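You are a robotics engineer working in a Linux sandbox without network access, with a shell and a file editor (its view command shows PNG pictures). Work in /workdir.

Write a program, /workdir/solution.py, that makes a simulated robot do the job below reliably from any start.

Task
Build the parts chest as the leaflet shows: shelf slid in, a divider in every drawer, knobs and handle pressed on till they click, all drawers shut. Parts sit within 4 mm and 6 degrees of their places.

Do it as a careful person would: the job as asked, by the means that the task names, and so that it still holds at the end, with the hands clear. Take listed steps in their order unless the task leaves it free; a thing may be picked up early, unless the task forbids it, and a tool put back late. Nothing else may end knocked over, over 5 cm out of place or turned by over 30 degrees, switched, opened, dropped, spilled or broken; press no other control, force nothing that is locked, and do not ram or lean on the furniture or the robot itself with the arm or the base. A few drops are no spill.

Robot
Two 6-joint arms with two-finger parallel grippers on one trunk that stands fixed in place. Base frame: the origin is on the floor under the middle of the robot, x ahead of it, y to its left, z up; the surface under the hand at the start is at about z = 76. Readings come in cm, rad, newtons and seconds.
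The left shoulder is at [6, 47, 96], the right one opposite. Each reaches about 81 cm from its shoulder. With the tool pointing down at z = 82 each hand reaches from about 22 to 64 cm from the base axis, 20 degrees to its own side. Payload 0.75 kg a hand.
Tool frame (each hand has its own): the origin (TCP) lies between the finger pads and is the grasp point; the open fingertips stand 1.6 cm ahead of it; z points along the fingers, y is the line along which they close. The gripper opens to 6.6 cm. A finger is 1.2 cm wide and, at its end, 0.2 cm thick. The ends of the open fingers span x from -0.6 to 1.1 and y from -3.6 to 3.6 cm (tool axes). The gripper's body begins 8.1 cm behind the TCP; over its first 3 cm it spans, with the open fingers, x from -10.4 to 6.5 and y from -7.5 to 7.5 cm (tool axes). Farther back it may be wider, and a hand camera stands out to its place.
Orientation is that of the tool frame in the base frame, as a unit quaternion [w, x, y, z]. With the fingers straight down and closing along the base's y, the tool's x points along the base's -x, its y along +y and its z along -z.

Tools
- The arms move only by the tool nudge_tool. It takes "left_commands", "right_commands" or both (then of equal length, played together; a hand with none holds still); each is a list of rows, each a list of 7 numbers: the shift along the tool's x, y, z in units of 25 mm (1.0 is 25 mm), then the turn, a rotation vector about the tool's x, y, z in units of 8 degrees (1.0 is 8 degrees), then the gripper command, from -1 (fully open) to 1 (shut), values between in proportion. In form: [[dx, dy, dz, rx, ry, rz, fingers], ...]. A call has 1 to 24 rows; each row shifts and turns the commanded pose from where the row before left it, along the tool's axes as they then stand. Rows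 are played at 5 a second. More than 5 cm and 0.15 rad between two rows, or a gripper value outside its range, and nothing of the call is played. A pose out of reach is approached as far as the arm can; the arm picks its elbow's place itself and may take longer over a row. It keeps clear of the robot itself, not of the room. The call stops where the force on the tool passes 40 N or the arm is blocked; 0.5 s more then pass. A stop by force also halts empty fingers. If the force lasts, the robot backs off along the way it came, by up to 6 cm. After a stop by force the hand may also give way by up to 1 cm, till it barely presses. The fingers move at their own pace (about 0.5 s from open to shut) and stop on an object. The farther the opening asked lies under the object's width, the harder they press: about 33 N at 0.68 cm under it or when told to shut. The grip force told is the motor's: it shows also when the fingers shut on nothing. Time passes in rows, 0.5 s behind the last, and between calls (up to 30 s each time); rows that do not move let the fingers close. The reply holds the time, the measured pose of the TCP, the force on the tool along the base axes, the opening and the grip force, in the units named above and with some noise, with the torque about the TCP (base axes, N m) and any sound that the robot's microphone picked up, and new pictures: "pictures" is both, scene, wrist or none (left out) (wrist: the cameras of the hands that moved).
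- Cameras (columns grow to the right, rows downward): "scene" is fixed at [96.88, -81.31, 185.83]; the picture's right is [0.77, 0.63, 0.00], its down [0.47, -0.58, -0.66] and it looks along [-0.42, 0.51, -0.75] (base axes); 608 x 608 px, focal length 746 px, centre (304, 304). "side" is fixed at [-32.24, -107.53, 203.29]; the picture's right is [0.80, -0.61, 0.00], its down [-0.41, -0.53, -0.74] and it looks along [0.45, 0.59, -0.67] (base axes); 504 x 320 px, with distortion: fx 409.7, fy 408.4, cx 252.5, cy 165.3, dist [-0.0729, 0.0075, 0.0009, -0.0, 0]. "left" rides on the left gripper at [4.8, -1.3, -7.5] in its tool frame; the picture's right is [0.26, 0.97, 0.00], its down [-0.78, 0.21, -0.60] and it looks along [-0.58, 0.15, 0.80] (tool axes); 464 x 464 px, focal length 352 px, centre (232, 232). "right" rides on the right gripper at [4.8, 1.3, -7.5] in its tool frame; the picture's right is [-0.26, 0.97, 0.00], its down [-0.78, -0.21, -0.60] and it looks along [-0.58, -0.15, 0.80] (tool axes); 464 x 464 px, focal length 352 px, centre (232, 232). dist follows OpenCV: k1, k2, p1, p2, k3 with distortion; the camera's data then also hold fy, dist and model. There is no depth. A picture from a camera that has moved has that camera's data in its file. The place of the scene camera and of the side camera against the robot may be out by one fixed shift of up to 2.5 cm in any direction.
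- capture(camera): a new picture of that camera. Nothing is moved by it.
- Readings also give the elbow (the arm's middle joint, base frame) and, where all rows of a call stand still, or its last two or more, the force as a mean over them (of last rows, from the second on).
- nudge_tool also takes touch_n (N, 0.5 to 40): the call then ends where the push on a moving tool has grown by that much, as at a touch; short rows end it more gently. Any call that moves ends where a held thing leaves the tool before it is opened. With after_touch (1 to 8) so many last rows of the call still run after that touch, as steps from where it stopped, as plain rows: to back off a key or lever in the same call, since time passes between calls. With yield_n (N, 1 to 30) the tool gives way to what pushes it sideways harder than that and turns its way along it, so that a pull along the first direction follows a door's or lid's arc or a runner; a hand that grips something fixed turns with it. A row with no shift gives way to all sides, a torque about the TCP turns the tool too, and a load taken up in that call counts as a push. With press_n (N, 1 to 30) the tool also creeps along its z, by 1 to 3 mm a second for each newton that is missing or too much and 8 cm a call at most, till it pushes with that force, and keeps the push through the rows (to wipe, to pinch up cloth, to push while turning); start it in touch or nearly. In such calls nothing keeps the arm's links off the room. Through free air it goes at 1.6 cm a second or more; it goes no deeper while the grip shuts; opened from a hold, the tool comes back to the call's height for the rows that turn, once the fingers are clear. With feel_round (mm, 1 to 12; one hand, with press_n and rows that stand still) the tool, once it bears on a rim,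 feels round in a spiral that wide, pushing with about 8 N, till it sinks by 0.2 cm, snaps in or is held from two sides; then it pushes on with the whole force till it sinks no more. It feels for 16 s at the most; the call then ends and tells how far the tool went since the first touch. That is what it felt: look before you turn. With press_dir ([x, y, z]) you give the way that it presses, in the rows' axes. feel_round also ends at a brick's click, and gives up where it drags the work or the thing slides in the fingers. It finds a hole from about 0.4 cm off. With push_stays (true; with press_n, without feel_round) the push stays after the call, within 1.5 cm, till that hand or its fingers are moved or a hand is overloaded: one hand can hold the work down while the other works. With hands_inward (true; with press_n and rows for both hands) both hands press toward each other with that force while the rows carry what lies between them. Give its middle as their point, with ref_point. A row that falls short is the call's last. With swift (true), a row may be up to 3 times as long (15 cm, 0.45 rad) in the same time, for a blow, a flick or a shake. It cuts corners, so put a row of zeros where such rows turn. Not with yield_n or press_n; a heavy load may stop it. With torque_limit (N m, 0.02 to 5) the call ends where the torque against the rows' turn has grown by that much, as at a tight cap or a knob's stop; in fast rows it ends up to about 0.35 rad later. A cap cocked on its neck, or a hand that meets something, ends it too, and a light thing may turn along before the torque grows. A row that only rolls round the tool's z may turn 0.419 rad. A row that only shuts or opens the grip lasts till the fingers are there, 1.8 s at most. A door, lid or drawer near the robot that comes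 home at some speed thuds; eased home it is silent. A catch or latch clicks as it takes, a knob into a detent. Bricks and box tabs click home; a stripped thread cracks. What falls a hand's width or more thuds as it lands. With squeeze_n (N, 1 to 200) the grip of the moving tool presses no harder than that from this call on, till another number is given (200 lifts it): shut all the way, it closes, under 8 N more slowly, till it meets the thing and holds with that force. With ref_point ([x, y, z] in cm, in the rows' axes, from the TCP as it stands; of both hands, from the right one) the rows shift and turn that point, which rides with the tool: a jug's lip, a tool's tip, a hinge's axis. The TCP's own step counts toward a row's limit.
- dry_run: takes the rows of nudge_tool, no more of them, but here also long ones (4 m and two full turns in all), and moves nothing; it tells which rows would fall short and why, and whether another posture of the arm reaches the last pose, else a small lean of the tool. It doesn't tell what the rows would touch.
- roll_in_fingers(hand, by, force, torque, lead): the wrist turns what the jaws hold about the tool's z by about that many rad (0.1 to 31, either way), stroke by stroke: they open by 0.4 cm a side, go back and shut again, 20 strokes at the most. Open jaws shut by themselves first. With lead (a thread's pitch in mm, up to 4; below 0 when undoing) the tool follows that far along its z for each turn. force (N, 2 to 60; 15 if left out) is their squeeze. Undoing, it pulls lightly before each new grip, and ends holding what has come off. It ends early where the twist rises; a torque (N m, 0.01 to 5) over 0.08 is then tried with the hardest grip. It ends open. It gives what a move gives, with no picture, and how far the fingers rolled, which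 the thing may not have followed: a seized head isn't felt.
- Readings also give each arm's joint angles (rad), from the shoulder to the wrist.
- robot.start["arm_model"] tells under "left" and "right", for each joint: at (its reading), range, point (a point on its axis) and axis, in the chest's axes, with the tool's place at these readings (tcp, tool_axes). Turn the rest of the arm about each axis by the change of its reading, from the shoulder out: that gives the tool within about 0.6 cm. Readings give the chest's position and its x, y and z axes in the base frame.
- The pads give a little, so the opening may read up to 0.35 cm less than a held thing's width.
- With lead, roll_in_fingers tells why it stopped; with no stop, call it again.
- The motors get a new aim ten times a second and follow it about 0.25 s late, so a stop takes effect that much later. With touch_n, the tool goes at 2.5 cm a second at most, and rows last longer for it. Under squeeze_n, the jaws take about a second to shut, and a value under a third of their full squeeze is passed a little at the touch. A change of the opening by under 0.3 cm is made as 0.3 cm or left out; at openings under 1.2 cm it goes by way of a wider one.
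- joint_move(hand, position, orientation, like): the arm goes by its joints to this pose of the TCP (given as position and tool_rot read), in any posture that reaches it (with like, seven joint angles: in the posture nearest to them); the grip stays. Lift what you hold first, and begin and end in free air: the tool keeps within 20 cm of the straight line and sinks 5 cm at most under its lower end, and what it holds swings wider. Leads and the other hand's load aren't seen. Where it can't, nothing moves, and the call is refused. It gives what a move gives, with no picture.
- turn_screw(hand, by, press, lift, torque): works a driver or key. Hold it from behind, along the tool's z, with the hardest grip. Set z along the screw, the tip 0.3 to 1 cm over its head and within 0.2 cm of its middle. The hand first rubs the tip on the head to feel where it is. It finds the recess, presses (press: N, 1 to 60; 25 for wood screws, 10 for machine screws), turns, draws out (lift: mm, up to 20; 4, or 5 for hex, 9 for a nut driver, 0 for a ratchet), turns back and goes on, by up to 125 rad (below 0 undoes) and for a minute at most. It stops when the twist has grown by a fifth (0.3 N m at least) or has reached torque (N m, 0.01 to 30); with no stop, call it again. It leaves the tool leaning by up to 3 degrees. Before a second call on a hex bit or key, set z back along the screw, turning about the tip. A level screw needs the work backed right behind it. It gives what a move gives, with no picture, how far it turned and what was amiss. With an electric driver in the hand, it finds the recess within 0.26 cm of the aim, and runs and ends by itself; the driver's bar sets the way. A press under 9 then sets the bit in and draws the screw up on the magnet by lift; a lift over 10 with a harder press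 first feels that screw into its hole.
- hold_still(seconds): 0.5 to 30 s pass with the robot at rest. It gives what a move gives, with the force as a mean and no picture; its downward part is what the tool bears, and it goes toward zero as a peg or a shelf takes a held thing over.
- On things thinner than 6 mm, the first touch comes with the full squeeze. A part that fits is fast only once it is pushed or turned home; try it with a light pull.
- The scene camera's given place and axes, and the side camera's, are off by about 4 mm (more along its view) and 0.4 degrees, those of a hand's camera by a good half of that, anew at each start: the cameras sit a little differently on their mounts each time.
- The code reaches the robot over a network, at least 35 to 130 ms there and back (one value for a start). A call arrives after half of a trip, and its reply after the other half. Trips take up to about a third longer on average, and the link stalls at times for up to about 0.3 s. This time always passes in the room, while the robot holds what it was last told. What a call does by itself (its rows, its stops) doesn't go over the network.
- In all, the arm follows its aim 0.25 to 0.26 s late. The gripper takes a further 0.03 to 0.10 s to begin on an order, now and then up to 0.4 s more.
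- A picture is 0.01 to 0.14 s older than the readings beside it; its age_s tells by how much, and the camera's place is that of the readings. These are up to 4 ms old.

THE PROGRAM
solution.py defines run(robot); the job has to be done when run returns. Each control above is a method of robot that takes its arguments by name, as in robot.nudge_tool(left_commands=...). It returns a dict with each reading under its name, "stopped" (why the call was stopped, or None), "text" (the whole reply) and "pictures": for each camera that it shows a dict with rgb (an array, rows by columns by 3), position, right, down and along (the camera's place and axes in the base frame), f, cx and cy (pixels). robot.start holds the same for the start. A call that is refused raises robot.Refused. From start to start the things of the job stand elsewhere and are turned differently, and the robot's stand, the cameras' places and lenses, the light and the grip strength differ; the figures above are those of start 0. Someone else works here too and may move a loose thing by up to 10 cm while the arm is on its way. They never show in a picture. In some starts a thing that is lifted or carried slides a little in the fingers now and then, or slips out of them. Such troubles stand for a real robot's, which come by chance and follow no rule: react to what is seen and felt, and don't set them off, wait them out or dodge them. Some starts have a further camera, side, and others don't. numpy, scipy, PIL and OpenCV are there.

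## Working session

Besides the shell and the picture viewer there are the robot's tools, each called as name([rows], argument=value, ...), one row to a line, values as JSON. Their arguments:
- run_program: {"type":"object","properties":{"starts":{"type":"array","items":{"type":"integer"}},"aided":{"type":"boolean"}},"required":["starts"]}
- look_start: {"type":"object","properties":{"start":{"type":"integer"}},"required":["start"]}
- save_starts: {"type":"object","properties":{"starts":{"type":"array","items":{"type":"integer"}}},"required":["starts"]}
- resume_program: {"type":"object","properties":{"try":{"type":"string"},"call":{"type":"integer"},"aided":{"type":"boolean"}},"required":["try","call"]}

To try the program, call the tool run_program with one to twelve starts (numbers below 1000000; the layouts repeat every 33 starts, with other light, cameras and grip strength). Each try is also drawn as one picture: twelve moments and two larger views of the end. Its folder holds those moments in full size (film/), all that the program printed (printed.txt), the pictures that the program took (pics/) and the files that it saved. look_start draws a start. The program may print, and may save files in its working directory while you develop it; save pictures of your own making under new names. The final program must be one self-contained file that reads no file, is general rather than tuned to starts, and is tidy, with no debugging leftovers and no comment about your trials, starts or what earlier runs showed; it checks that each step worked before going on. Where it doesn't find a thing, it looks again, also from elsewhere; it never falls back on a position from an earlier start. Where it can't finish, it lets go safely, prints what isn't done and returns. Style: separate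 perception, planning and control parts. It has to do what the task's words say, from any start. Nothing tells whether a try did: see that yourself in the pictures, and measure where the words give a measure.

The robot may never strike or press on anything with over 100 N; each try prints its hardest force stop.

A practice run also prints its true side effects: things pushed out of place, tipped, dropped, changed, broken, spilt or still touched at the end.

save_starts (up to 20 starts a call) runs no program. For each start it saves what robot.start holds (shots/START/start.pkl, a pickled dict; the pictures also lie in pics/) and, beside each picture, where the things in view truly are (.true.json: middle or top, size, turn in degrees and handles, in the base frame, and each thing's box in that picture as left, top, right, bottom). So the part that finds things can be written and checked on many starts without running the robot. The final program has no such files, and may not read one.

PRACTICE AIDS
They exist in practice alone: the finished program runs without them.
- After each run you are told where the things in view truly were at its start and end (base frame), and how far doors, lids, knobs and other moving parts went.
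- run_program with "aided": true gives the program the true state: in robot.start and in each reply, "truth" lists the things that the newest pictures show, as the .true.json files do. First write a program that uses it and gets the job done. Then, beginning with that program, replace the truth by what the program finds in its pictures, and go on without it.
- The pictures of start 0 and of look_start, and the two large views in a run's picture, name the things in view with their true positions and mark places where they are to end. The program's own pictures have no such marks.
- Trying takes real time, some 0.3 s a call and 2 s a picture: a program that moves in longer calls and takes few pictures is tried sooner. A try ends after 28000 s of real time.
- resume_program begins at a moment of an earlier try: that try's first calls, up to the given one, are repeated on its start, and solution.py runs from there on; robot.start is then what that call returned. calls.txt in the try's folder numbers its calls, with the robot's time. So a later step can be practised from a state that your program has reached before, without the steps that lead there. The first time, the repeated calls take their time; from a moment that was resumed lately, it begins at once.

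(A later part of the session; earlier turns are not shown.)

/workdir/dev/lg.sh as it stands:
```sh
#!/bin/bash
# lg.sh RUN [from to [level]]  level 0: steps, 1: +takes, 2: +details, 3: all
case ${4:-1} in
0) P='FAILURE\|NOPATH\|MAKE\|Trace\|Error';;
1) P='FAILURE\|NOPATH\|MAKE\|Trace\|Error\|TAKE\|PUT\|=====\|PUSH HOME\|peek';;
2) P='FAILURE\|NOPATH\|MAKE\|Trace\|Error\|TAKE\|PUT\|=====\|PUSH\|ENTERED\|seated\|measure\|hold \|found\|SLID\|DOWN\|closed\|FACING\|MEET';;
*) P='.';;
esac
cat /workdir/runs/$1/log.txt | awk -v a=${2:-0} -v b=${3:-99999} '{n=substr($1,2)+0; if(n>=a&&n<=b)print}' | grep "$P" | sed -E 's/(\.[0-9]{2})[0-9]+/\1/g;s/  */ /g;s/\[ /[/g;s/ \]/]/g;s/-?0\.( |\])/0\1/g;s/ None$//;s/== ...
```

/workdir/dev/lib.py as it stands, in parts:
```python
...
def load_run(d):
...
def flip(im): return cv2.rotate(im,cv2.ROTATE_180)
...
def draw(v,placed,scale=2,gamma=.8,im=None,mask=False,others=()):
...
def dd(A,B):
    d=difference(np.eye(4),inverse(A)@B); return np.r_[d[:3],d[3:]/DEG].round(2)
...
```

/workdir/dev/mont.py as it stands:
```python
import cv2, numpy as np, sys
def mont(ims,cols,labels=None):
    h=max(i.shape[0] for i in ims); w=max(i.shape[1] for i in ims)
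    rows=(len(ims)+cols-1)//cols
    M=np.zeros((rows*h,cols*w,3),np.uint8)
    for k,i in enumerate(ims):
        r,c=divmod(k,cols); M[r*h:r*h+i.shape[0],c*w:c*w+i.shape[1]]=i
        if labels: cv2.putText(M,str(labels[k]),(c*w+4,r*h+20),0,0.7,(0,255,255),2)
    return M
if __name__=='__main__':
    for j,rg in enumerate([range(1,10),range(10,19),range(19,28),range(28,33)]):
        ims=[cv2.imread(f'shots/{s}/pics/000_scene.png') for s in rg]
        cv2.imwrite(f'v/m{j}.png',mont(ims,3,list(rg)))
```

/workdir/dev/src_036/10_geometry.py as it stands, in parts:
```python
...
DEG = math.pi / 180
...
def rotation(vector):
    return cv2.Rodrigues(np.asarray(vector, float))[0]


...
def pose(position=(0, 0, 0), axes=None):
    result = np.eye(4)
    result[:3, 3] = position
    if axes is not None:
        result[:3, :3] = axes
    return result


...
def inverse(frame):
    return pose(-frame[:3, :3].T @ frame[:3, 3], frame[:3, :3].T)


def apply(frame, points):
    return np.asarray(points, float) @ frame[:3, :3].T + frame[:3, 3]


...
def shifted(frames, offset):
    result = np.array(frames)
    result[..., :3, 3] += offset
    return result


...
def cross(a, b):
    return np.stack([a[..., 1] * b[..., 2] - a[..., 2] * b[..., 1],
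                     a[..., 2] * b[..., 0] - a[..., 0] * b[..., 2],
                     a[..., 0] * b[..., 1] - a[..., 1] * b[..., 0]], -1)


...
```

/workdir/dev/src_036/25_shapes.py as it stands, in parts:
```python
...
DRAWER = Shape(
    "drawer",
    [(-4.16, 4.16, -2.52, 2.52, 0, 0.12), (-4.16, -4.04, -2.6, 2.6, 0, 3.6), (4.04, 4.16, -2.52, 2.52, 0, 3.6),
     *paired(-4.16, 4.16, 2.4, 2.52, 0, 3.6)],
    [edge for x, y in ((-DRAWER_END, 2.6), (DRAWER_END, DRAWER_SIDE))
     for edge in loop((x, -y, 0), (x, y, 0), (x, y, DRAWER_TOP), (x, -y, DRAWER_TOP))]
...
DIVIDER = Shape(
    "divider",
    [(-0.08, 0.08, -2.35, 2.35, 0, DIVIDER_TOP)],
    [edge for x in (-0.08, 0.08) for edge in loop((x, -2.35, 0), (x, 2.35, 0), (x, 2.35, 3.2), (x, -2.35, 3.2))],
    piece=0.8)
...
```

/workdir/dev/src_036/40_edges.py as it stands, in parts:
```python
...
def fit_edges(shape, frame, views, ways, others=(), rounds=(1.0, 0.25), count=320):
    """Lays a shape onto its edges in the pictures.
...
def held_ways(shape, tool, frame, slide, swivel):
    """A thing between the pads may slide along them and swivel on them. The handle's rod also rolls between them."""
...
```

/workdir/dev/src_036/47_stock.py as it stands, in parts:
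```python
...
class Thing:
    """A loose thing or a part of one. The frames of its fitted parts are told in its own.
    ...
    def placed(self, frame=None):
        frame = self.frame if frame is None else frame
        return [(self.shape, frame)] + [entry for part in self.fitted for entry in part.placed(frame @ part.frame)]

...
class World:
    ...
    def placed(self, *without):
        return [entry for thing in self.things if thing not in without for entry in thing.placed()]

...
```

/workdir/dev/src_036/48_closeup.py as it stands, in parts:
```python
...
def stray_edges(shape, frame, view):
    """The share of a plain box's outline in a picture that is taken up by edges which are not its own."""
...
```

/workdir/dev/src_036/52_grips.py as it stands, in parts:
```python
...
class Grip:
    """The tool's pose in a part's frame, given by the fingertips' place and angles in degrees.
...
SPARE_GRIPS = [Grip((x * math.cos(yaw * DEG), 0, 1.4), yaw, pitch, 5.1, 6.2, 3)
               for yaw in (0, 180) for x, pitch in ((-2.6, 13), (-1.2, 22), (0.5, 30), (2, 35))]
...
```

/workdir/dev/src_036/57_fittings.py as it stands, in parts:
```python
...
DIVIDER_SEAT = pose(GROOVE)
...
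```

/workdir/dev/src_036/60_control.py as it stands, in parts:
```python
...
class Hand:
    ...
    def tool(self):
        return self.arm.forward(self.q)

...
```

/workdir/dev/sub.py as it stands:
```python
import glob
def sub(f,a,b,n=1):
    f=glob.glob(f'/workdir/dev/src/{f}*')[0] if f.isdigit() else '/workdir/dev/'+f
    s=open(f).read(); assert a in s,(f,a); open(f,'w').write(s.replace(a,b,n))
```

```bash
cd /workdir/dev; cat src/75*; grep -n "DRAWER_GRIPS" src/*.py; grep -n "def held_ways" -A14 src/40*; grep -n "def fit_widely" -A22 src/40*
```

```text
# ---------------------------------------------------------------------------
# Control: bringing a held part into its seat by sight
# ---------------------------------------------------------------------------

DITHER = [(0, 0), (0, 0), (0, 0), (1, 0), (-1, 0), (0, 1), (0, -1), (2, 0), (-2, 0)]
RIM_DEPTH = 0.1
# The share of a held part's edges that one of the two cameras has to find where they should be
LEAST_SUPPORTS = {SHELF: 0.74, DIVIDER: 0.64, KNOB: 0.64, DRAWER: 0.64, HANDLE: 0.5}


class Docking:
    """Steers the part in a hand to its seat on a target that stands on the bench or is in the other hand.

    way is the direction in which it goes in, tips are its foremost points and lead is their middle. The two
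    arms' ideas of the room differ a little: anchor is the target's frame as the part's own hand sees it.
    skew is how much farther along the camera's line of sight the part has been felt to be than it looks.
    """

    def __init__(self, worker, hand, target, seat, way, *tips):
        self.worker, self.hand, self.part, self.target = worker, hand, hand.held, target
        self.seat, self.way, self.tips, self.lead = seat, way, np.array(tips, float), np.mean(tips, axis=0)
        self.anchor, self.doubt, self.skew = target.frame, 2.0, 0 * Z
        self.other = worker.other(hand)
        self.watched = self.other.held is target

    def goal(self, offset):
        """The tool's pose with the part at an offset from its seat."""
        return self.anchor @ shifted(self.seat, offset - self.skew) @ inverse(self.hand.hold)

    def reaches(self, offset):
        return self.hand.arm.room(self.hand.arm.solve(self.goal(offset))) > 0

    def tip_offsets(self):
        """How far the tips are from their seated places, along the target's axes."""
        self.follow_target()
        here = inverse(self.anchor) @ self.hand.tool @ self.hand.hold
        return apply(here, self.tips) - apply(self.seat, self.tips) + self.skew

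    def offset(self):
        return self.tip_offsets().mean(0)

    def follow_target(self):
        if self.other.held is self.target:
            frame = self.other.tool @ self.other.hold
            self.anchor, self.target.frame = frame @ inverse(self.target.frame) @ self.anchor, frame

    def post_watcher(self, offsets, sights, bearings):
        """Sends the free hand to look at some points of the target, best along one of the bearings."""
        hand, watcher, worker = self.hand, self.other, self.worker
        tools = [self.goal(offset) for offset in offsets]
        blockers = Solids(worker.world.placed(self.part) + self.part.placed(tools[0] @ hand.hold)
                          + [(hand_shape(round(hand.opening, 1)), tools[0])])
        bodies = [body_balls(hand.arm, tool, hand.opening) for tool in [hand.tool] + tools]
        with contextlib.suppress(NoWay):
            goal = plan_watch(watcher.arm, worker.relief(), blockers, bodies, apply(self.anchor, sights),
                              [self.anchor[:3, :3] @ unit(bearing) for bearing in bearings])
            log("WATCH", dd(self.anchor, goal @ watcher.arm.mount)[:3])
            worker.go(watcher, goal, FULL_OPENING)
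            self.watched = True

    def sight(self, spread):
        """Measures the part and the target in the pictures of both hands; returns the pictures."""
        hand, other, part, target = self.hand, self.other, self.part, self.target
        views = self.worker.rig.look(*[hand, other][:1 + self.watched])
        self.follow_target()
        part.frame = hand.tool @ hand.hold
        slides = held_ways(part.shape, hand.tool, part.frame, 0.15, 2 * DEG)
        moves = (held_ways(target.shape, other.tool, target.frame, 0.15, 2 * DEG) if other.held is target
                 else level_ways(spread, 8 * spread * DEG) + tilting_ways(0.06, 0.15 * DEG))
        apart, none = free_ways(0.15 * self.doubt, 0.35 * DEG * self.doubt), np.zeros((6, 6))
        part_ways, target_ways = np.vstack([slides, none, none]), np.vstack([none, moves, none])
        anchor_ways = np.vstack([none, moves, ways_about(apart, part.frame, self.anchor)])
        sightings = []
        for view in views:
            if view.arm is hand.arm:
                pair = [(part.look, part.frame, part_ways), (target.look, self.anchor, anchor_ways)]
            else:
                pair = [(part.look, target.frame @ inverse(self.anchor) @ part.frame,
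                         np.vstack([slides, none, -apart])), (target.look, target.frame, target_ways)]
            others = self.worker.blockers(view, part, target)
            sightings += [(shape, frame, view, others + [before[:2]], ways)
                          for (shape, frame, ways), before in zip(pair, pair[::-1])]
        mix, qualities = fit_together(sightings)
        self.vet(views, qualities[::2], qualities[1::2])
        part.frame = nudged(part.frame, mix @ part_ways)
        target.frame, self.anchor = nudged(target.frame, mix @ target_ways), nudged(self.anchor, mix @ anchor_ways)
        if not self.watched:
            target.frame = self.anchor
        hand.hold = inverse(hand.tool) @ part.frame
        if other.held is target:
            other.hold = inverse(other.tool) @ target.frame
        self.doubt = max(0.5, self.doubt / 2)
        report(self, views)
        return views

    def vet(self, views, parts, targets):
        """Fails unless the part and the target show well; each has a support and a count for each view."""
        hand, other = self.hand, self.other
        best = max((support for support, count in parts if count >= 12), default=1.0)
        for view, part, target in zip(views, parts, targets):
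            holder, (support, count) = (hand, part) if view.arm is hand.arm else (other, target)
            poor = support < 0.5 or holder is hand and best < LEAST_SUPPORTS[self.part.shape]
            if holder.held and poor and count >= 12:
                self.worker.measure_hold(holder, view)
                raise Failure(f"the {holder.held.shape.name} has slid in the fingers")
        if other.held is self.target:
            seen = all(support > 0.72 for view, (support, _) in zip(views, targets) if view.arm is hand.arm)
        else:
            seen = any(support > 0.55 and count >= 10 for support, count in targets)
        if not seen:
            raise Failure(f"the {self.target.shape.name} is not seen where it was")

    def move(self, *offsets, step=0.8):
        self.follow_target()
        self.hand.bear([self.goal(offset) for offset in offsets], step)

    def steer(self, offset):
        """Moves the part to an offset from its seat, with its leading point exactly on the line."""
        self.follow_target()
        self.hand.steer(self.goal(offset), 0.06, 6, 0.8, apply(self.hand.hold, self.lead),
                        self.anchor[:3, :3] @ self.way, 0.6 * DEG)
        log("steer", self.offset() - offset)

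    def feel_depth(self, error):
        """Only one camera sees a knob, and judges its distance poorly: a pin that bears on the rim tells it better."""
        eye = apply(inverse(self.anchor) @ self.hand.tool, self.hand.arm.mount[:3, 3])
        ray = apply(self.seat, self.lead) + self.offset() - eye
        self.skew = self.skew + ray * np.clip(error, -0.15, 0.4) / (ray @ self.way)
        log("skew", self.skew)

    def attempts(self, mouth, entry, play):
        """Takes the leading point into the mouth, which lies that far before the seat, time after time.

        entry lists the points of its way in, told from the mouth; it is lined up at the first. Pauses whenever
        the leading point is seen well past the mouth and the tips are off their way by less than play.
        """
        sideways = np.array([axis for axis in np.eye(3) if axis @ self.way == 0])
        entry, door = np.array(entry, float), -mouth * self.way

        def astray():
            return np.linalg.norm((self.tip_offsets() - entry[-1] - (line - door) / 2) @ sideways.T, axis=1).max()

        def entered():
            self.sight(0.25)
            depth = (self.offset() - door) @ self.way
            log("ENTERED", round(depth, 2), "of", entry[-1] @ self.way, ((self.tip_offsets() - entry[-1]) @ sideways.T).ravel())
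            return depth > 0.5 * entry[-1] @ self.way and astray() < play

        for dither in DITHER:
            line = door + 0.4 * play * (dither @ sideways)
            for back, spread in ((0.5, 0.25), (0, 0.1)):
                self.sight(spread)
                self.steer(line + entry[0] - back * self.way)
            self.move(*line + entry[1:], step=0.4)
            inside = entered()
            if not inside and self.part.shape is HANDLE and astray() < play:
                self.hand.feel_round(self.anchor[:3, :3] @ self.way)
                inside = entered()
            if inside:
                yield
            elif self.part.shape is KNOB:
                self.feel_depth(RIM_DEPTH - (self.offset() - door) @ self.way)
            self.hand.move(self.goal(self.offset() - self.way * ((self.offset() - door) @ self.way + 1.2)), 0.8)
        raise Failure(f"the {self.part.shape.name} does not go in")

    def enter(self, mouth, entry, play):
        next(self.attempts(mouth, entry, play))

    def press(self, forces, twist=0.0):
        hands = [self.hand] + [self.other] * (self.other.held is self.target)
        point = apply(self.hand.tool @ self.hand.hold, self.lead)
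        return self.worker.press(hands, self.anchor[:3, :3] @ self.way, point, forces, twist)

    def leave(self, short, *retreat):
        """Lets go of the part, which is that much short of its seat, and draws the hand back by way of some offsets."""
        hand = self.hand
        self.worker.world.fit(self.part, self.target, self.seat, -short * self.way)
        stops = [hand.arm.within_reach(shifted(hand.tool, offset)) for offset in retreat]
        hand.refuge = stops[-1]
        hand.release()
        for stop in stops:
            hand.move(stop)
src/52_grips.py:42:DRAWER_GRIPS = [Grip((x * math.cos(yaw * DEG), 0, z), yaw, pitch, 5.1, 6.2, abs(x) / 5 + (z > 2) * 2 + (pitch < 0))
src/52_grips.py:50:SLIDING_GRIPS = [grip for grip in DRAWER_GRIPS if grip.yaw == 0]
src/52_grips.py:57:                    for grip in DRAWER_GRIPS + SPARE_GRIPS]
src/52_grips.py:89:GRIPS = {CASE: CASE_GRIPS, SHELF: SHELF_GRIPS, DIVIDER: DIVIDER_GRIPS, DRAWER: DRAWER_GRIPS + SPARE_GRIPS,
src/58_stations.py:65:            sliding = slide_costs(self.left, relief, frames[good], DRAWER, [bay], DRAWER_GRIPS[5:6])[:, 0]
src/58_stations.py:107:        return [(self.left, grip, 10.0 * (grip.yaw == 0)) for grip in DRAWER_GRIPS
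src/58_stations.py:116:        return [(self.left, grip, 0.0) for grip in DRAWER_GRIPS[5:7]]
197:def held_ways(shape, tool, frame, slide, swivel):
198-    """A thing between the pads may slide along them and swivel on them. The handle's rod also rolls between them."""
199-    x, y, z = tool[:3, :3].T
200-    turns = [x * DEG, y * swivel, z * DEG]
201-    if shape is HANDLE:
202-        rod = max(frame[:3, :3].T, key=lambda axis: abs(axis @ x))
203-        turns = [1.5 * rod * swivel, 2 * y * swivel, cross(rod, y) * DEG]
204-    lever = frame[:3, 3] - apply(tool, Z * 0.8)
205-    return ([np.r_[shift, 0, 0, 0] for shift in (x * slide, y * 0.04, z * slide)]
206-            + [np.r_[cross(turn, lever), turn] for turn in turns])
142:def fit_widely(shape, frame, views, ways, others=()):
143-    """Like fit_edges, but a poor fit is tried again from farther off."""
144-    fit = fit_edges(shape, frame, views, ways, others)
145-    if fit[1] >= 0.86 or fit[2] < 12:
146-        return fit
147-    _, spreads, axes = np.linalg.svd(np.array(ways)[:, :3])
148-    wider = [fit_edges(shape, shifted(frame, 3.5 * spreads * bearing @ axes), views, ways, others)
149-             for bearing in BEARINGS]
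150-    wider.append(fit_edges(shape, frame, views, ways, others, (2.2, 0.6, 0.2), 640))
151-    return max((wide for wide in wider if wide[1] > fit[1] + 0.08 and wide[2] > 0.6 * fit[2]),
152-               key=lambda wide: wide[1], default=fit)
153-
154-
155-def fit_together(sightings):
156-    """The one mix of ways that best explains several sightings (shape, frame, view, others, ways).
157-
158-    Each sighting tells how the same ways show in it. Also returns the support and the count of each.
159-    """
160-    measured, qualities = [], []
161-    for shape, frame, view, others, ways in sightings:
162-        fitted, support, count = fit_widely(shape, frame, [view], np.linalg.qr(ways, mode="r"), others)
163-        log("  sighting", shape.name, view.arm.side, dd(frame, fitted), round(support, 2), count)
164-        shot("s", view, [(shape, fitted)])
```

```bash
cd /workdir/dev; cat > ed.py <<'EOF'
from sub import sub
sub('52','''DRAWER_GRIPS = [Grip((x * math.cos(yaw * DEG), 0, z), yaw, pitch, 5.1, 6.2, abs(x) / 5 + (z > 2) * 2 + (pitch < 0))
                for yaw in (0, 180) for z in (1.4, 2.4)
                for x, pitch in ((2.3, -20), (2.3, 0), (0, 0), (0.5, 20), (1, 40), (-2.6, 25), (-2.6, 42))]

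SPARE_GRIPS''','''
def drawer_grips(yaw, toll):
    """A drawer that is held far from its middle may swivel in the fingers; toll is the cost of each cm of that."""
    return [Grip((x * math.cos(yaw * DEG), 0, z), yaw, pitch, 5.1, 6.2, toll * abs(x) + (z > 2) * 2 + (pitch < 0))
            for z in (1.4, 2.4)
            for x, pitch in ((-2.6, 25), (-2.6, 42), (2.3, -20), (2.3, 0), (0, 0), (0.5, 20), (1, 40))]


DRAWER_GRIPS = drawer_grips(0, 0.7) + drawer_grips(180, 0.7)
SPARE_GRIPS''')
sub('52','''SLIDING_GRIPS = [grip for grip in DRAWER_GRIPS if grip.yaw == 0]
''','''SLIDING_GRIPS = drawer_grips(0, 0.2)

# While a drawer gets its knob the hand leans back from its front, to leave room for the other one
HOLDING_GRIPS = [Grip((x, 0, 1.4), yaw, pitch, 5.1, 6.2, cost)
                 for x, yaw, pitch, cost in ((0.5, 180, 42, 0), (2.6, 180, 42, 10), (2.3, 0, -20, 14))]
''')
sub('58','DRAWER_GRIPS[5:6]','SLIDING_GRIPS[:1]')
sub('58','DRAWER_GRIPS[5:7]','SLIDING_GRIPS[:2]')
sub('58','''        """A drawer that gets its knob is held at its back, best with the camera looking at its front."""
        return [(self.left, grip, 10.0 * (grip.yaw == 0)) for grip in DRAWER_GRIPS
                if grip.tips[0] > 2 and grip.tips[2] < 2 and grip.pitch in (-20, 42)]
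''','''        return [(self.left, grip, 0.0) for grip in HOLDING_GRIPS]
''')
EOF
python3 ed.py; sed -n 38,70p src/52*; mkdir -p /workdir/v/old; cp /workdir/v/sim*.txt /workdir/v/old/; cp /tmp/s0 /tmp/s0.old; cp /tmp/s1 /tmp/s1.old; cat /tmp/s0.old /tmp/s1.old | cut -c1-150; (nohup python3 sim.py 0:33:2 a > /tmp/s0 2>&1 &)
```

```text
DIVIDER_GRIPS = [Grip((0, 0, DIVIDER_TOP - 1.1), yaw, pitch, 0.16, 1.8, pitch / 20)
                 for yaw in (90, -90) for pitch in (0, 15, 30)]


def drawer_grips(yaw, toll):
    """A drawer that is held far from its middle may swivel in the fingers; toll is the cost of each cm of that."""
    return [Grip((x * math.cos(yaw * DEG), 0, z), yaw, pitch, 5.1, 6.2, toll * abs(x) + (z > 2) * 2 + (pitch < 0))
            for z in (1.4, 2.4)
            for x, pitch in ((-2.6, 25), (-2.6, 42), (2.3, -20), (2.3, 0), (0, 0), (0.5, 20), (1, 40))]


DRAWER_GRIPS = drawer_grips(0, 0.7) + drawer_grips(180, 0.7)
SPARE_GRIPS = [Grip((x * math.cos(yaw * DEG), 0, 1.4), yaw, pitch, 5.1, 6.2, 3)
               for yaw in (0, 180) for x, pitch in ((-2.6, 13), (-1.2, 22), (0.5, 30), (2, 35))]

# To slide a drawer in, the camera has to look toward the case
SLIDING_GRIPS = drawer_grips(0, 0.2)

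# While a drawer gets its knob the hand leans back from its front, to leave room for the other one
HOLDING_GRIPS = [Grip((x, 0, 1.4), yaw, pitch, 5.1, 6.2, cost)
                 for x, yaw, pitch, cost in ((0.5, 180, 42, 0), (2.6, 180, 42, 10), (2.3, 0, -20, 14))]

WALL_GRIPS = [Grip((x, math.sin(yaw * DEG), DRAWER_TOP - 1.1), yaw, pitch, 0.12, 2.0, 7)
              for x in (-4.1, 4.1) for yaw in (-90, 90) for pitch in (0, 25, 45)]
TUMBLED_GRIPS = [Grip(Z * (outline.high[2] - 1.8), yaw, pitch, 2 * outline.high[1], 2 * outline.high[1] + 1.1, 2,
                      resting=frame) for frame, outline in TUMBLES for yaw in (0, 180) for pitch in (0, 20)]
OVERTURNED_GRIPS = [Grip(grip.tips, grip.yaw, grip.pitch, grip.width, grip.opening, grip.cost, resting=UPSIDE_DOWN)
                    for grip in DRAWER_GRIPS + SPARE_GRIPS]


def knob_grip(yaw, pitch, opening, cost, slack=0.0, gap=0.2, back=1.1, ahead=0.0):
    """Along the knob the fingers take it that far back from its neck; across it they span its pin, too."""
0 cas2 she1 dra38 div6 kno7 han2 90s 897 ok room5 way0 lifts 2,2 H[8, 15, 8, 2, 11] E[0, 0]  
1 she1 dra26 div6 kno9 cas1 han1 48s 746 ok room1 way0 lifts 2 H[7, 3, 19, 0, 3] E[0, 0]  
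2 she1 dra24 div6 kno10 cas2 han1 51s 767 ok room1 way0 lifts 2,2 H[3, 5, 21, 0, 1] E[0, 1]  
3 dra26 cas3 kno10 she1 div6 han1 64s 778 ok room0 way2 lifts 2,2,2 H[1, 8, 9, 10, 4] E[0, 0]  
4 han2 cas2 she1 dra24 div6 kno9 58s 751 ok room1 way0 lifts 2,2 H[0, 6, 10, 10, 4] E[0, 0]  
5 she1 dra24 div6 kno10 cas1 han1 48s 739 ok room0 way0 lifts 2 H[7, 4, 14, 0, 5] E[0, 0]  
6 cas3 kno8 she1 div6 dra23 han1 49s 728 ok room0 way1 lifts 6,2,2 H[2, 5, 15, 0, 7] E[0, 1]  
7 she1 dra24 div6 kno10 cas1 han1 40s 732 ok room0 way0 lifts 2 H[9, 4, 14, 0, 3] E[1, 1]  
8 dra33 cas3 she1 div6 kno11 han1 77s 898 ok room1 way3 lifts 2,2,2 H[5, 11, 12, 0, 11] E[0, 1]  
9 han2 cas3 she1 dra23 div6 kno10 68s 772 ok room2 way0 lifts 2,2,2 H[6, 8, 12, 0, 3] E[0, 0]  
10 cas3 she1 dra24 div6 kno9 han2 53s 759 ok room0 way0 lifts 2,2,2 H[1, 11, 7, 8, 3] E[0, 0]  
11 she1 dra24 div6 kno10 cas1 han1 48s 745 ok room0 way0 lifts 2 H[5, 15, 6, 0, 4] E[0, 0]  
12 she1 han2 dra24 div6 kno9 cas1 51s 739 ok room1 way0 lifts 2 H[5, 6, 15, 0, 4] E[1, 3]  
13 dra25 kno9 cas2 she1 han2 div6 62s 776 ok room2 way2 lifts 2,2 H[4, 7, 17, 0, 3] E[0, 1]  
16 cas2 she2 kno9 dra24 div6 han1 73s 767 ok room1 way0 lifts 2,2 H[2, 16, 7, 0, 5] E[0, 0]  
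17 kno11 cas4 she1 dra26 div6 han1 66s 820 ok room3 way1 lifts 2,4,2,2 H[8, 3, 17, 0, 4] E[0, 1]  
18 kno12 cas4 she1 dra24 div6 han1 128s 809 ok room4 way0 lifts 6,4,2,2 H[0, 11, 6, 0, 13] E[0, 0]  
19 cas2 she1 han2 dra24 div6 kno8 57s 745 ok room1 way0 lifts 2,2 H[0, 6, 9, 10, 5] E[0, 1]  
20 cas3 she1 dra25 div6 kno8 han2 60s 772 ok room2 way1 lifts 2,2,2 H[9, 1, 15, 0, 6] E[6, 6]  
21 kno11 cas3 she1 dra36 div6 han1 71s 930 ok room2 way1 lifts 2,2,2 H[4, 12, 12, 0, 14] E[0, 3]  
22 dra25 cas3 she1 div6 kno7 han2 55s 763 ok room1 way1 lifts 2,2,2 H[6, 9, 9, 0, 7] E[6, 6]  
23 cas3 she1 dra24 div6 kno8 han1 53s 745 ok room0 way0 lifts 2,2,2 H[10, 1, 10, 6, 3] E[0, 0]  
24 cas3 she1 div6 dra23 kno9 han1 56s 755 ok room1 way0 lifts 6,2,2 H[5, 2, 18, 0, 4] E[0, 2]  
25 cas3 she1 dra24 div6 kno7 han2 51s 734 ok room0 way0 lifts 2,2,2 H[5, 5, 19, 0, 1] E[0, 1]  
26 cas2 she1 div6 dra23 kno10 han2 47s 774 ok room0 way1 lifts 2,2 H[7, 3, 13, 0, 6] E[0, 6]  
27 she1 dra32 div6 han2 kno8 cas1 78s 821 ok room5 way0 lifts 2 H[14, 5, 15, 0, 4] E[0, 0]  
```

```bash
cd /workdir/dev; W=170 ./lg.sh 036_start429 995 1035 3 | head -60; W=170 ./lg.sh 036_start432 1115 1180 3 | grep -v sighting | head -60
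```

```text
996 at grip [-0.22 0.21 -0.02 -0.37 -0.36 0.56]
997 closed 5.08
1001 hold drawer [-0.24 0.12 -0.07 0.35 0.16 -1.56] 0.89 81 1
1006 hold drawer [1.1 0.15 -1.87 5.32 -16.49 0.52] 0.75 55 2
1008 sighting knob left [0 0 0 0 0 0] 0.0 0
1008 sighting drawer left [-0.04 0.02 0.01 0.02 0.08 0.37] 0.77 58
1008 sighting knob right [-0.01 0 -0.03 0.05 -0.4 -0.09] 1.0 32
1008 sighting drawer right [0.74 0.05 0.66 -2.73 -3.44 1.65] 0.73 49
1008 trust [0.96 1. 0.26] 11.4
1008 SIGHT knob lead [-4.06 0.44 -0.47] rot [1.62 0.15 -2.5] ERR [9. -2.36 4.3]
1010 steer [-0.07 0 0]
1011 sighting knob left [0 0 0 0 0 0] 0.0 0
1011 sighting drawer left [-0.03 0.01 0 0.05 0.02 0.01] 0.78 60
1011 sighting knob right [0 0 0 0.09 -0.03 0.08] 1.0 32
1011 sighting drawer right [-0.35 -0.26 0.84 -1.29 1.69 1.63] 0.69 44
1011 trust [0.93 1. 0.23] 29.3
1011 FAILURE the drawer is not seen where it was fit_knob>attempts>sight>vet cpu136 w1348
1013 PUT knob [37.2 -12. 76.8 0 0]
1016 hold knob [-0.07 -0.01 0.06 0.05 -1.61 -0.09] 0.97 36 1
1020 measure knob [37.44 -11.96 76.81 -1.79 0.02] [0.05 -0.17 0.01 0.01 -0.01 -2.11] 0.97 38
1020 PUT drawer [59.2 20 76. 120 0]
1026 hold drawer [0.07 -0.15 -0.07 -2.37 -0.59 0.25] 0.79 60 4
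1030 measure drawer [59.07 19.66 76. 128.39 0.08] [-0.07 0.21 0 0.08 -0.01 8.58] 0.41 79
1030 FAILURE the drawer is not where it was regroup>put_down>put>measure cpu137 w1370
1115 closed 5.1
1118 hold drawer [-0.14 -0.04 0.03 -0.42 0.15 0.46] 0.86 81 4
1123 hold drawer [1.48 0.09 -1.94 2.14 -18.7 -0.37] 0.73 64 2
1126 trust [0.05 0.98 0.37] 26.9
1126 SIGHT knob lead [-4.11 -0.16 -0.57] rot [-0.56 -4.2 -3.27] ERR [7.86 21.26 -2.07]
1133 steer [0.08 0.15 0.21]
1134 trust [0.99 0.99 0.01] 1.6
1134 SIGHT knob lead [-2.27 0.13 0.23] rot [0.15 0.31 0.67] ERR [9.73 21.44 -1.33]
1137 steer [-0.01 0.04 0.02]
1138 trust [0.99 1. 0.01] 0.3
1138 SIGHT knob lead [-1.66 0.09 -0.01] rot [0.15 0.22 -0.39] ERR [10.39 21.28 -1.51]
1145 steer [-0.03 0.09 -0.08]
1147 trust [1. 1. 0.01] 0.2
1147 SIGHT knob lead [-0.3 0.12 -0.1] rot [0.03 -0.19 0.15] ERR [11.86 21.13 -1.61]
1147 ENTERED 0.5 of 0.6 [0.12 -0.1]
1148 PUSH 7 [43.3 4.33 82.25] [0.7, 1.0, -0.3] []
1149 PUSH 13 [42.49 5.3 82.59] [-0.4, -1.9, -2.6] []
1150 PUSH 16.5 [42.44 5.36 82.57] [-3.5, -8.1, -3.5] []
1151 PUSH 19 [42.41 5.41 82.57] [-3.2, -6.2, -4.5] []
1152 PUSH twist False
1153 PUSH 0 [44.27 3.2 80.76] [4.0, 7.7, -4.0] []
1155 trust [1. 0.46] 8.3
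1155 hold drawer [0.04 0.03 -0.14 0.51 1.73 0.15] 0.15 74 1
1155 FAILURE the drawer has slid in the fingers fit_knob>attempts>sight>vet cpu130 w1518
1157 PUT knob [54.25 -34. 76.8 60 0]
1162 hold knob [0 0 -0.04 0 1.7 0.25] 0.95 29 1
1166 measure knob [54.06 -33.62 76.8 63.01 0.01] [0.06 0.31 0 -0.01 0 2.78] 1.0 37
1166 PUT drawer [56.25 44. 76. -120 0]
1173 hold drawer [0 -0.02 -0.25 -0.23 0.5 -0.03] 0.09 62 1
1177 measure drawer [55.92 43.46 75.94 -118.83 0.11] [0.99 0.06 -0.06 -0.05 -0.1 0.58] 0.45 78
1177 FAILURE the drawer is not where it was regroup>put_down>put>measure cpu133 w1560
```

```bash
cd /workdir/dev; cat fv2.py | head -30; cat > t_hang.py <<'EOF'
from lib import *
G0=Grip((2.6,0,1.4),180,42,5.1,6.2)
ims=[]
for run,calls,knob in (('036_start429',(1001,1006,1026),0),('036_start432',(1118,1123,1155,1173),0),('036_start425',(1005,),0)):
    D,arms,V=load_run('/workdir/runs/'+run)
    t=Thing(DRAWER); d=Thing(DIVIDER); d.frame=d.seat=DIVIDER_SEAT; d.home=True; t.fitted=[d]
    for v in V['h']:
        if v.call in calls and v.arm.side=='left':
            frame=v.tool@inverse(G0.pose); tool=v.tool
            axis,pads=tool[:3,1],apply(tool,Z*.8)
            sg=np.sign(cross(apply(frame,DRAWER.middle)-pads,-Z)@axis)
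            res=[]; t0=time.time()
            for a in range(0,160,12):
              for drop in (0,.8):
                st=shifted(pose(pads,rotation(sg*a*DEG*axis))@shifted(frame,-pads),-Z*drop)
                f,s,c=fit_edges(t.look,st,[v],held_ways(DRAWER,tool,st,.3,5*DEG),[])
                res.append((s-max(0,stray_edges(t.look,f,v)-.1),s,c,a,drop,f))
            res.sort(key=lambda r:-(r[0]-4/(r[2]+1)))
            print(run,v.call,round(time.time()-t0,1))
            for r in res[:4]: print('  ',np.round(r[:5],2),dd(frame,r[5]))
            ims.append(flip(draw(v,t.placed(res[0][5]),1)))
cv2.imwrite('../v/a.png',mont(ims,4))
EOF
python3 t_hang.py
```

```text
from lib import *
# fv2.py run cols size tag@calls ... : whole pictures
D,arms,V=load_run('/workdir/runs/'+sys.argv[1]); ims=[];lab=[];seen=set()
for a in sys.argv[4:]:
    t,c=a.split('@'); C=list(eval('np.r_['+c+']'))
    for tag,k,pl in D['fits']:
        v=V[tag][k]
        if tag in t.split(',') and v.call in C and v.at not in seen:
            seen.add(v.at); pl=[(SHAPES[n],f) for n,f in pl]
            ims.append(cv2.resize(flip(draw(v,pl,1,.7)),(int(sys.argv[3]),)*2,interpolation=cv2.INTER_AREA)); lab.append(f'{tag}{v.call}{v.arm.side[0]}')
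cv2.imwrite('/workdir/v/a.png',mont(ims,int(sys.argv[2]),lab))
036_start429 1001 0.4
   [ 0.88  0.88 81.    0.    0.  ] [ 0.01 -0.02 -0.04 -0.15 -0.02 -0.02]
   [ 0.88  0.88 81.    0.    0.8 ] [-0.03  0.05 -0.06  0.13 -0.1  -0.73]
   [ 0.85  0.85 65.   12.    0.  ] [ 0.59  0.03 -0.37  0.28 -9.84 -0.67]
   [ 0.85  0.85 44.   36.    0.8 ] [  1.99   0.05  -1.46  -0.04 -33.8   -1.06]
036_start429 1006 0.4
   [ 0.73  0.73 54.   12.    0.8 ] [  0.92   0.66  -1.93   5.31 -16.52  -0.91]
   [  0.75   0.75  13.   156.     0.8 ] [   6.2     0.35    2.4     0.12 -153.62    0.29]
   [ 0.34  0.34 83.    0.    0.  ] [-0.34 -0.    1.01 -0.14 10.53  0.03]
   [ 0.42  0.42 30.   72.    0.  ] [  4.46  -0.07  -1.13  -0.67 -76.68   0.23]
036_start429 1026 0.5
   [ 0.73  0.73 63.   12.    0.8 ] [  0.94   0.16  -2.04   2.57 -17.22   0.63]
   [ 0.51  0.51 75.    0.    0.8 ] [  1.     0.32  -1.69   3.   -13.12  -0.69]
   [ 0.46  0.46 76.   12.    0.  ] [ 0.46 -0.03 -1.05 -1.14 -8.7  -0.04]
   [ 0.4  0.4 30.  72.   0. ] [  4.28   0.06  -0.95   0.47 -77.02  -0.02]
036_start432 1118 0.8
   [ 0.87  0.87 81.    0.    0.8 ] [-0.16  0.04 -0.01 -0.19  0.3  -0.45]
   [ 0.86  0.86 81.    0.    0.  ] [-0.08 -0.04  0.01 -0.4   0.29  0.47]
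   [ 0.83  0.83 65.   12.    0.8 ] [  0.68   0.02  -0.87  -0.11 -12.5   -0.22]
   [ 0.86  0.86 44.   36.    0.  ] [  1.94  -0.    -1.48  -0.51 -35.4   -0.19]
036_start432 1123 0.7
   [ 0.92  0.92 24.   96.    0.8 ] [  5.4    0.1   -2.03   1.36 -93.15  -0.33]
   [ 0.68  0.68 64.   12.    0.8 ] [  1.46   0.07  -1.92   0.25 -18.48   0.82]
   [ 0.61  0.61 26.   84.    0.8 ] [  5.3    0.06  -0.99   0.45 -90.93  -0.02]
   [ 0.53  0.53 26.   96.    0.  ] [  5.34   0.07  -1.03   0.95 -92.66  -0.42]
036_start432 1155 0.4
   [ 0.81  0.81 65.    0.    0.  ] [ 0.27 -0.08  0.69 -0.29 -4.78  1.05]
   [  0.86   0.86  14.   156.     0.8 ] [   6.96   -0.03    2.66   -0.89 -152.94    0.03]
   [  0.78   0.78  14.   156.     0.  ] [   7.     -0.02    2.63   -0.68 -152.54    0.2 ]
   [  0.7   0.7  16.  144.    0. ] [   6.38   -0.      2.9    -0.31 -150.54    0.89]
036_start432 1173 0.4
   [  0.94   0.94  16.   156.     0.  ] [   6.69   -0.02    3.42   -0.58 -163.69    0.09]
   [ 0.75  0.75 65.    0.    0.  ] [ 0.35 -0.08  0.8  -0.22 -4.28  1.04]
   [  0.74   0.74  15.   156.     0.8 ] [   6.96    0.02    3.25    0.26 -160.88    0.25]
   [ 0.51  0.51 23.   24.    0.  ] [  0.63   0.    -0.16  -0.09 -20.15  -0.02]
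036_start425 1005 0.4
   [ 0.92  0.92 65.   12.    0.  ] [  0.55   0.    -1.19   1.7  -12.55   0.96]
   [ 0.91  0.91 65.   12.    0.8 ] [  0.53   0.11  -1.18   2.16 -12.27  -0.1 ]
   [ 0.89  0.89 44.   36.    0.  ] [  2.03   0.07  -2.25   1.94 -37.28   0.48]
   [ 0.89  0.89 44.   36.    0.8 ] [  2.     0.06  -2.27   2.17 -37.31   0.87]
```

View /workdir/v/a.png

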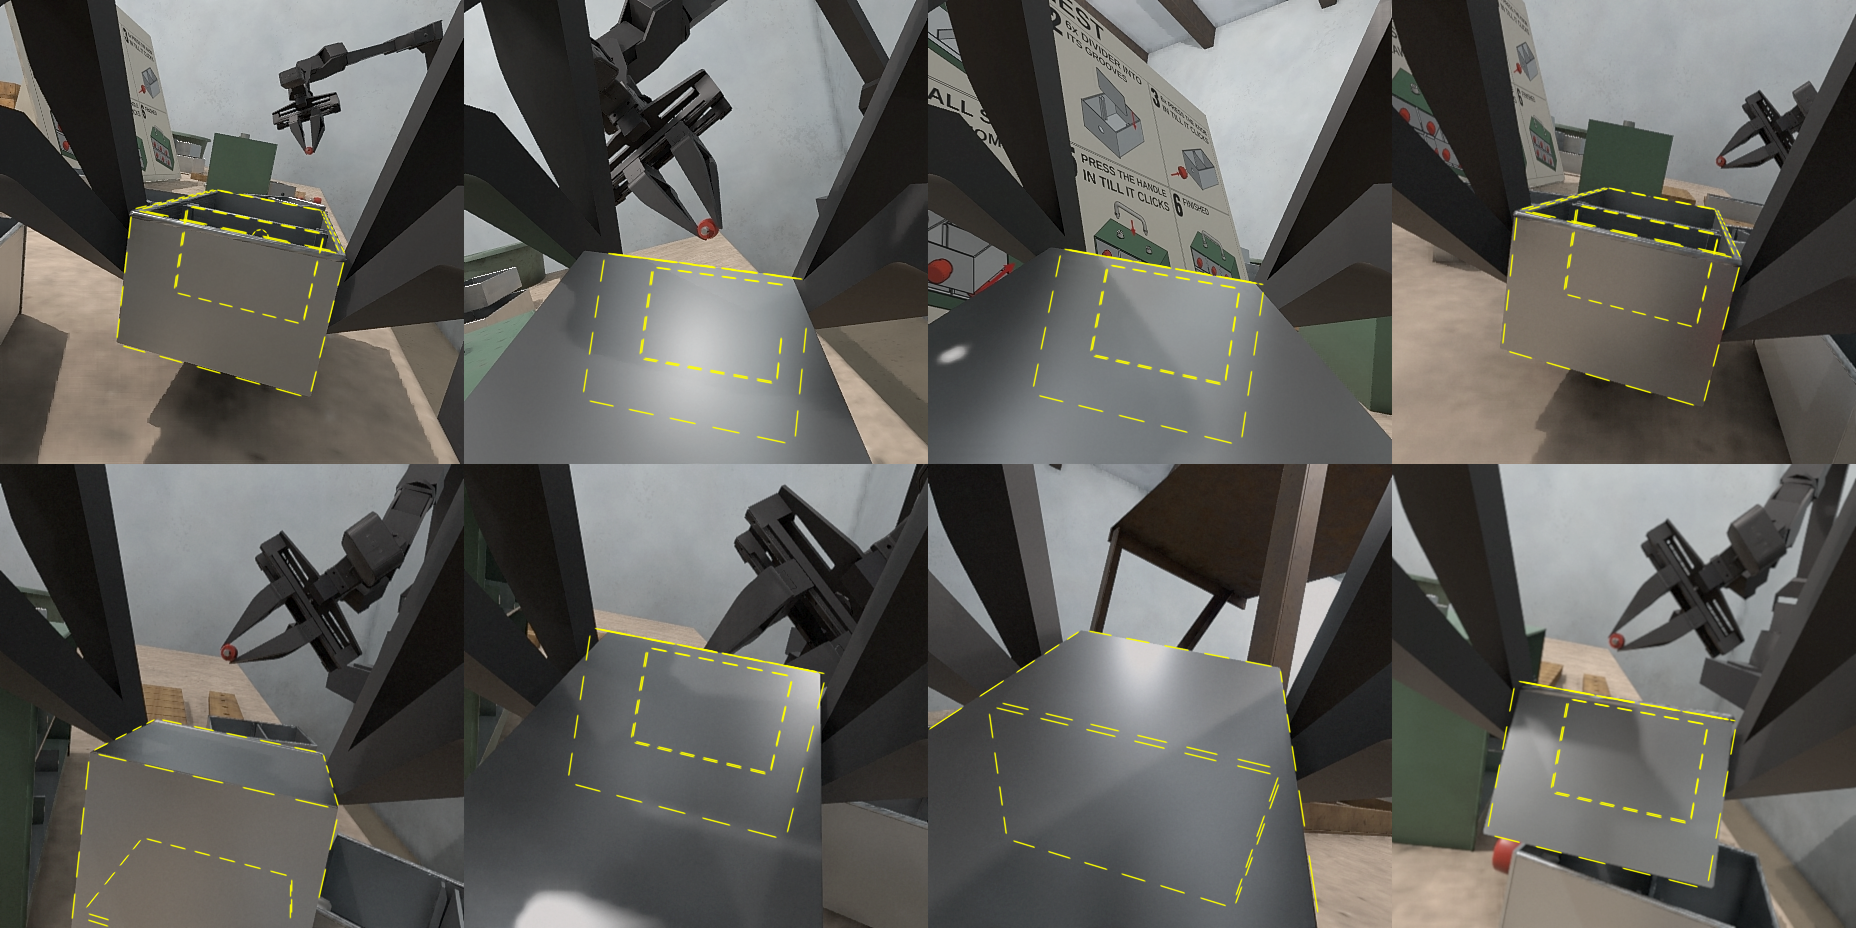

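```bash
cd /workdir/dev; cat src/00*; sed -n 60,212p src/60*; grep -n "nearest_lost" src/*; cat /tmp/s0
```

```text
"""Builds the parts chest: shelf, six dividers, six knobs, six drawers and the handle, in this order."""

import collections
import contextlib
import copy
import functools
import itertools
import math

import cv2
import numpy as np
from scipy import sparse
from scipy.sparse import csgraph

cv2.setNumThreads(1)


class Failure(Exception):
    """A step did not work."""


# A fit or a plan whose numbers degenerate counts as a failed step, too
MISHAPS = (Failure, ValueError, cv2.error)
                step = np.r_[last[:3, :3].T @ whole[:3] / 2.5, last[:3, :3].T @ whole[3:] / (8 * DEG)]
                rows.append([*map(float, step / parts), self.fingers])
                last = nudged(last, whole / parts)
            self.aim = aim
        return rows

    def aims_along(self, path):
        """Motor aims for a path of true joint angles: each leads its joint by what friction holds back."""
        aims, last = [], self.q
        lead = np.clip(self.aim + self.sag - self.push - self.motors, -FRICTION_LAG, FRICTION_LAG)
        for q in path:
            moving = np.abs(q - last) > 0.0007
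            lead = np.where(moving, FRICTION_LAG * np.sign(q - last), 0.6 * lead)
            aims.append(q - self.arm.offsets - self.sag + self.push + lead)
            last = np.where(moving, q, last)
        self.lead = lead
        return aims

    def learn_sag(self, share):
        """Joints that were led to their place show by their miss how far they hang."""
        led = np.abs(self.lead) >= FRICTION_LAG
        self.sag += np.where(led, share, 0.0) * (self.motors - self.aim + self.lead - self.sag)

    def rows_along(self, legs):
        """Rows along legs of true tool poses, with a pause after each."""
        aims = iter(self.aims_along(self.joints_for(np.vstack(legs))))
        return [row for leg in legs for row in self.rows_through([next(aims) for _ in leg]) + self.still(1)]

    def follow(self, legs, **options):
        return self.rig.follow({self: legs}, **options)

    def move(self, goal, step=2.0, **options):
        return self.follow([straight(self.tool, goal, step)], **options)

    def bear(self, goals, step):
        """Moves through poses at which the hand may be held up, so that its misses tell nothing of its sag."""
        legs = [straight(start, end, step) for start, end in zip([self.tool, *goals], goals)]
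        self.rig.run({self: self.rows_along(legs)})

    def still(self, count):
        return [[0.0] * 6 + [self.fingers]] * count

    def correction(self, goal, within, point, loose, turn):
        """The cheapest change of the joints that takes a point of the tool to its place; None if it is there.

        Along the direction loose the point may be farther off.
        """
        scale = np.diag([0, 0, 0, 1 / turn, 1 / turn, 1 / turn])
        scale[:3, :3] = (np.eye(3) - 0.7 * np.outer(loose, loose)) / within
        here = self.tool @ pose(point)
        miss = scale @ difference(here, goal @ pose(point))
        if np.linalg.norm(miss[:3]) < 1 and np.linalg.norm(miss[3:]) < 1:
            return None
        slopes = scale @ self.arm.jacobian(self.q, here[:3, 3])
        return np.linalg.solve(slopes.T @ slopes + np.diag((6 * MOVE_COST) ** 2), slopes.T @ miss)

    def steer(self, goal, within, tries, step=2.0, point=FINGERTIP, loose=0 * Z, turn=1.0 * DEG):
        """Moves to a pose and corrects until a point of the tool is that near its place."""
        if distance(self.tool, goal) > 0.5:
            self.move(goal, step)
        for _ in range(tries):
            change = self.correction(goal, within, point, loose, turn)
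            if change is None:
                return
            self.rig.run({self: self.rows_through(self.aims_along([self.q + change]))})
            self.learn_sag(0.5)

    def rows_to_push(self, force, point):
        """Rows that offset the motors' aim so that the tool exerts a force at a point."""
        push = self.arm.jacobian(self.q, point)[:3].T @ force / STIFFNESS
        aims = [self.aim + (push - self.push) * share for share in (1 / 3, 2 / 3, 1)]
        self.push = push
        return self.rows_through(aims)

    def rows_to_twist(self, turn, point):
        """Rows that turn the tool to and fro about a point."""
        change = np.linalg.solve(self.arm.jacobian(self.q, point), np.r_[0, 0, 0, turn])
        return self.rows_through([self.aim + change * share for share in (0.5, 1, 0, -1, 0, 1, 0, -1, -0.5, 0)])

    def feel_round(self, way):
        """Presses lightly one way and circles until what the hand holds sinks in."""
        direction = [*map(float, way @ self.tool[:3, :3])]
        self.rig.play({self: self.still(2)}, press_n=9, feel_round=4, press_dir=direction)
        log("FEEL", extras(self.rig.robot.last))
        self.aim = self.motors.copy()

    def set_opening(self, width):
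        self.fingers = float(np.clip(1 - 2 * width / FULL_OPENING, -1, 1))

    def open_to(self, width, **options):
        self.set_opening(width)
        return self.rig.play({self: self.still(1)}, **options)

    def release(self):
        opening = max(self.grip.opening, self.opening + 0.7)
        self.held = self.hold = self.grip = None
        self.open_to(opening)

    def look(self):
        return self.rig.look(self)[0]

    def move_and_look(self, goal, step=2.0):
        return self.rig.views(self.move(goal, step, rest=1, pictures="wrist"))[0]


class Rig:
    """The robot with both its hands, and the count of the clicks that it has heard."""

    def __init__(self, robot):
        self.robot, self.clicks = robot, 0
        self.hands = {side: Hand(self, side, robot.start) for side in SIDES}

    def play(self, rows, pictures="none", **options):
        """Plays rows of one or both hands, in as many calls as that takes, until one is stopped."""
        count = max(map(len, rows.values()))
        rows = {hand: own + hand.still(count - len(own)) for hand, own in rows.items()}
        for first in range(0, count, MAX_ROWS):
            commands = {hand.side + "_commands": own[first:first + MAX_ROWS] for hand, own in rows.items()}
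            last = first + MAX_ROWS >= count
            try:
                reply = self.robot.nudge_tool(**commands, pictures=pictures if last else "none", **options)
            except self.robot.Refused as refusal:
                reply = dict(self.robot.hold_still(seconds=0.5), stopped=f"refused: {refusal}")
            self.clicks += "snap" in reply["text"]
            for hand in self.hands.values():
                hand.read(reply)
            if reply["stopped"] or "out of reach" in reply["text"]:
                for hand in rows:
                    hand.aim, hand.push = hand.motors.copy(), np.zeros(6)
                reply["stopped"] = reply["stopped"] or "out of reach"
                break
        return reply

    def run(self, rows, **options):
        """Plays rows that nothing should stop."""
        reply = self.play(rows, **options)
        if reply["stopped"]:
            raise Failure(reply["stopped"])
        return reply

    def follow(self, paths, rest=0, **options):
        """Moves one or both hands along legs of tool poses."""
        reply = self.run({hand: hand.rows_along(legs) + hand.still(rest) for hand, legs in paths.items()}, **options)
        for hand in paths:
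            hand.learn_sag(0.7)
        return reply

    def views(self, reply):
        return [View(reply["pictures"][side], hand.arm, hand.motors, hand.opening)
                for side, hand in self.hands.items() if side in reply["pictures"]]

    def look(self, *hands):
        return self.views(self.run({hand: hand.still(1) for hand in hands}, pictures="wrist"))
src/47_stock.py:83:    def nearest_lost(self, shape, frame):
src/47_stock.py:140:    for frame in sorted(frames, key=lambda found: world.nearest_lost(shape, found)[0]):
src/47_stock.py:141:        known = world.nearest_lost(shape, frame)[1]
```

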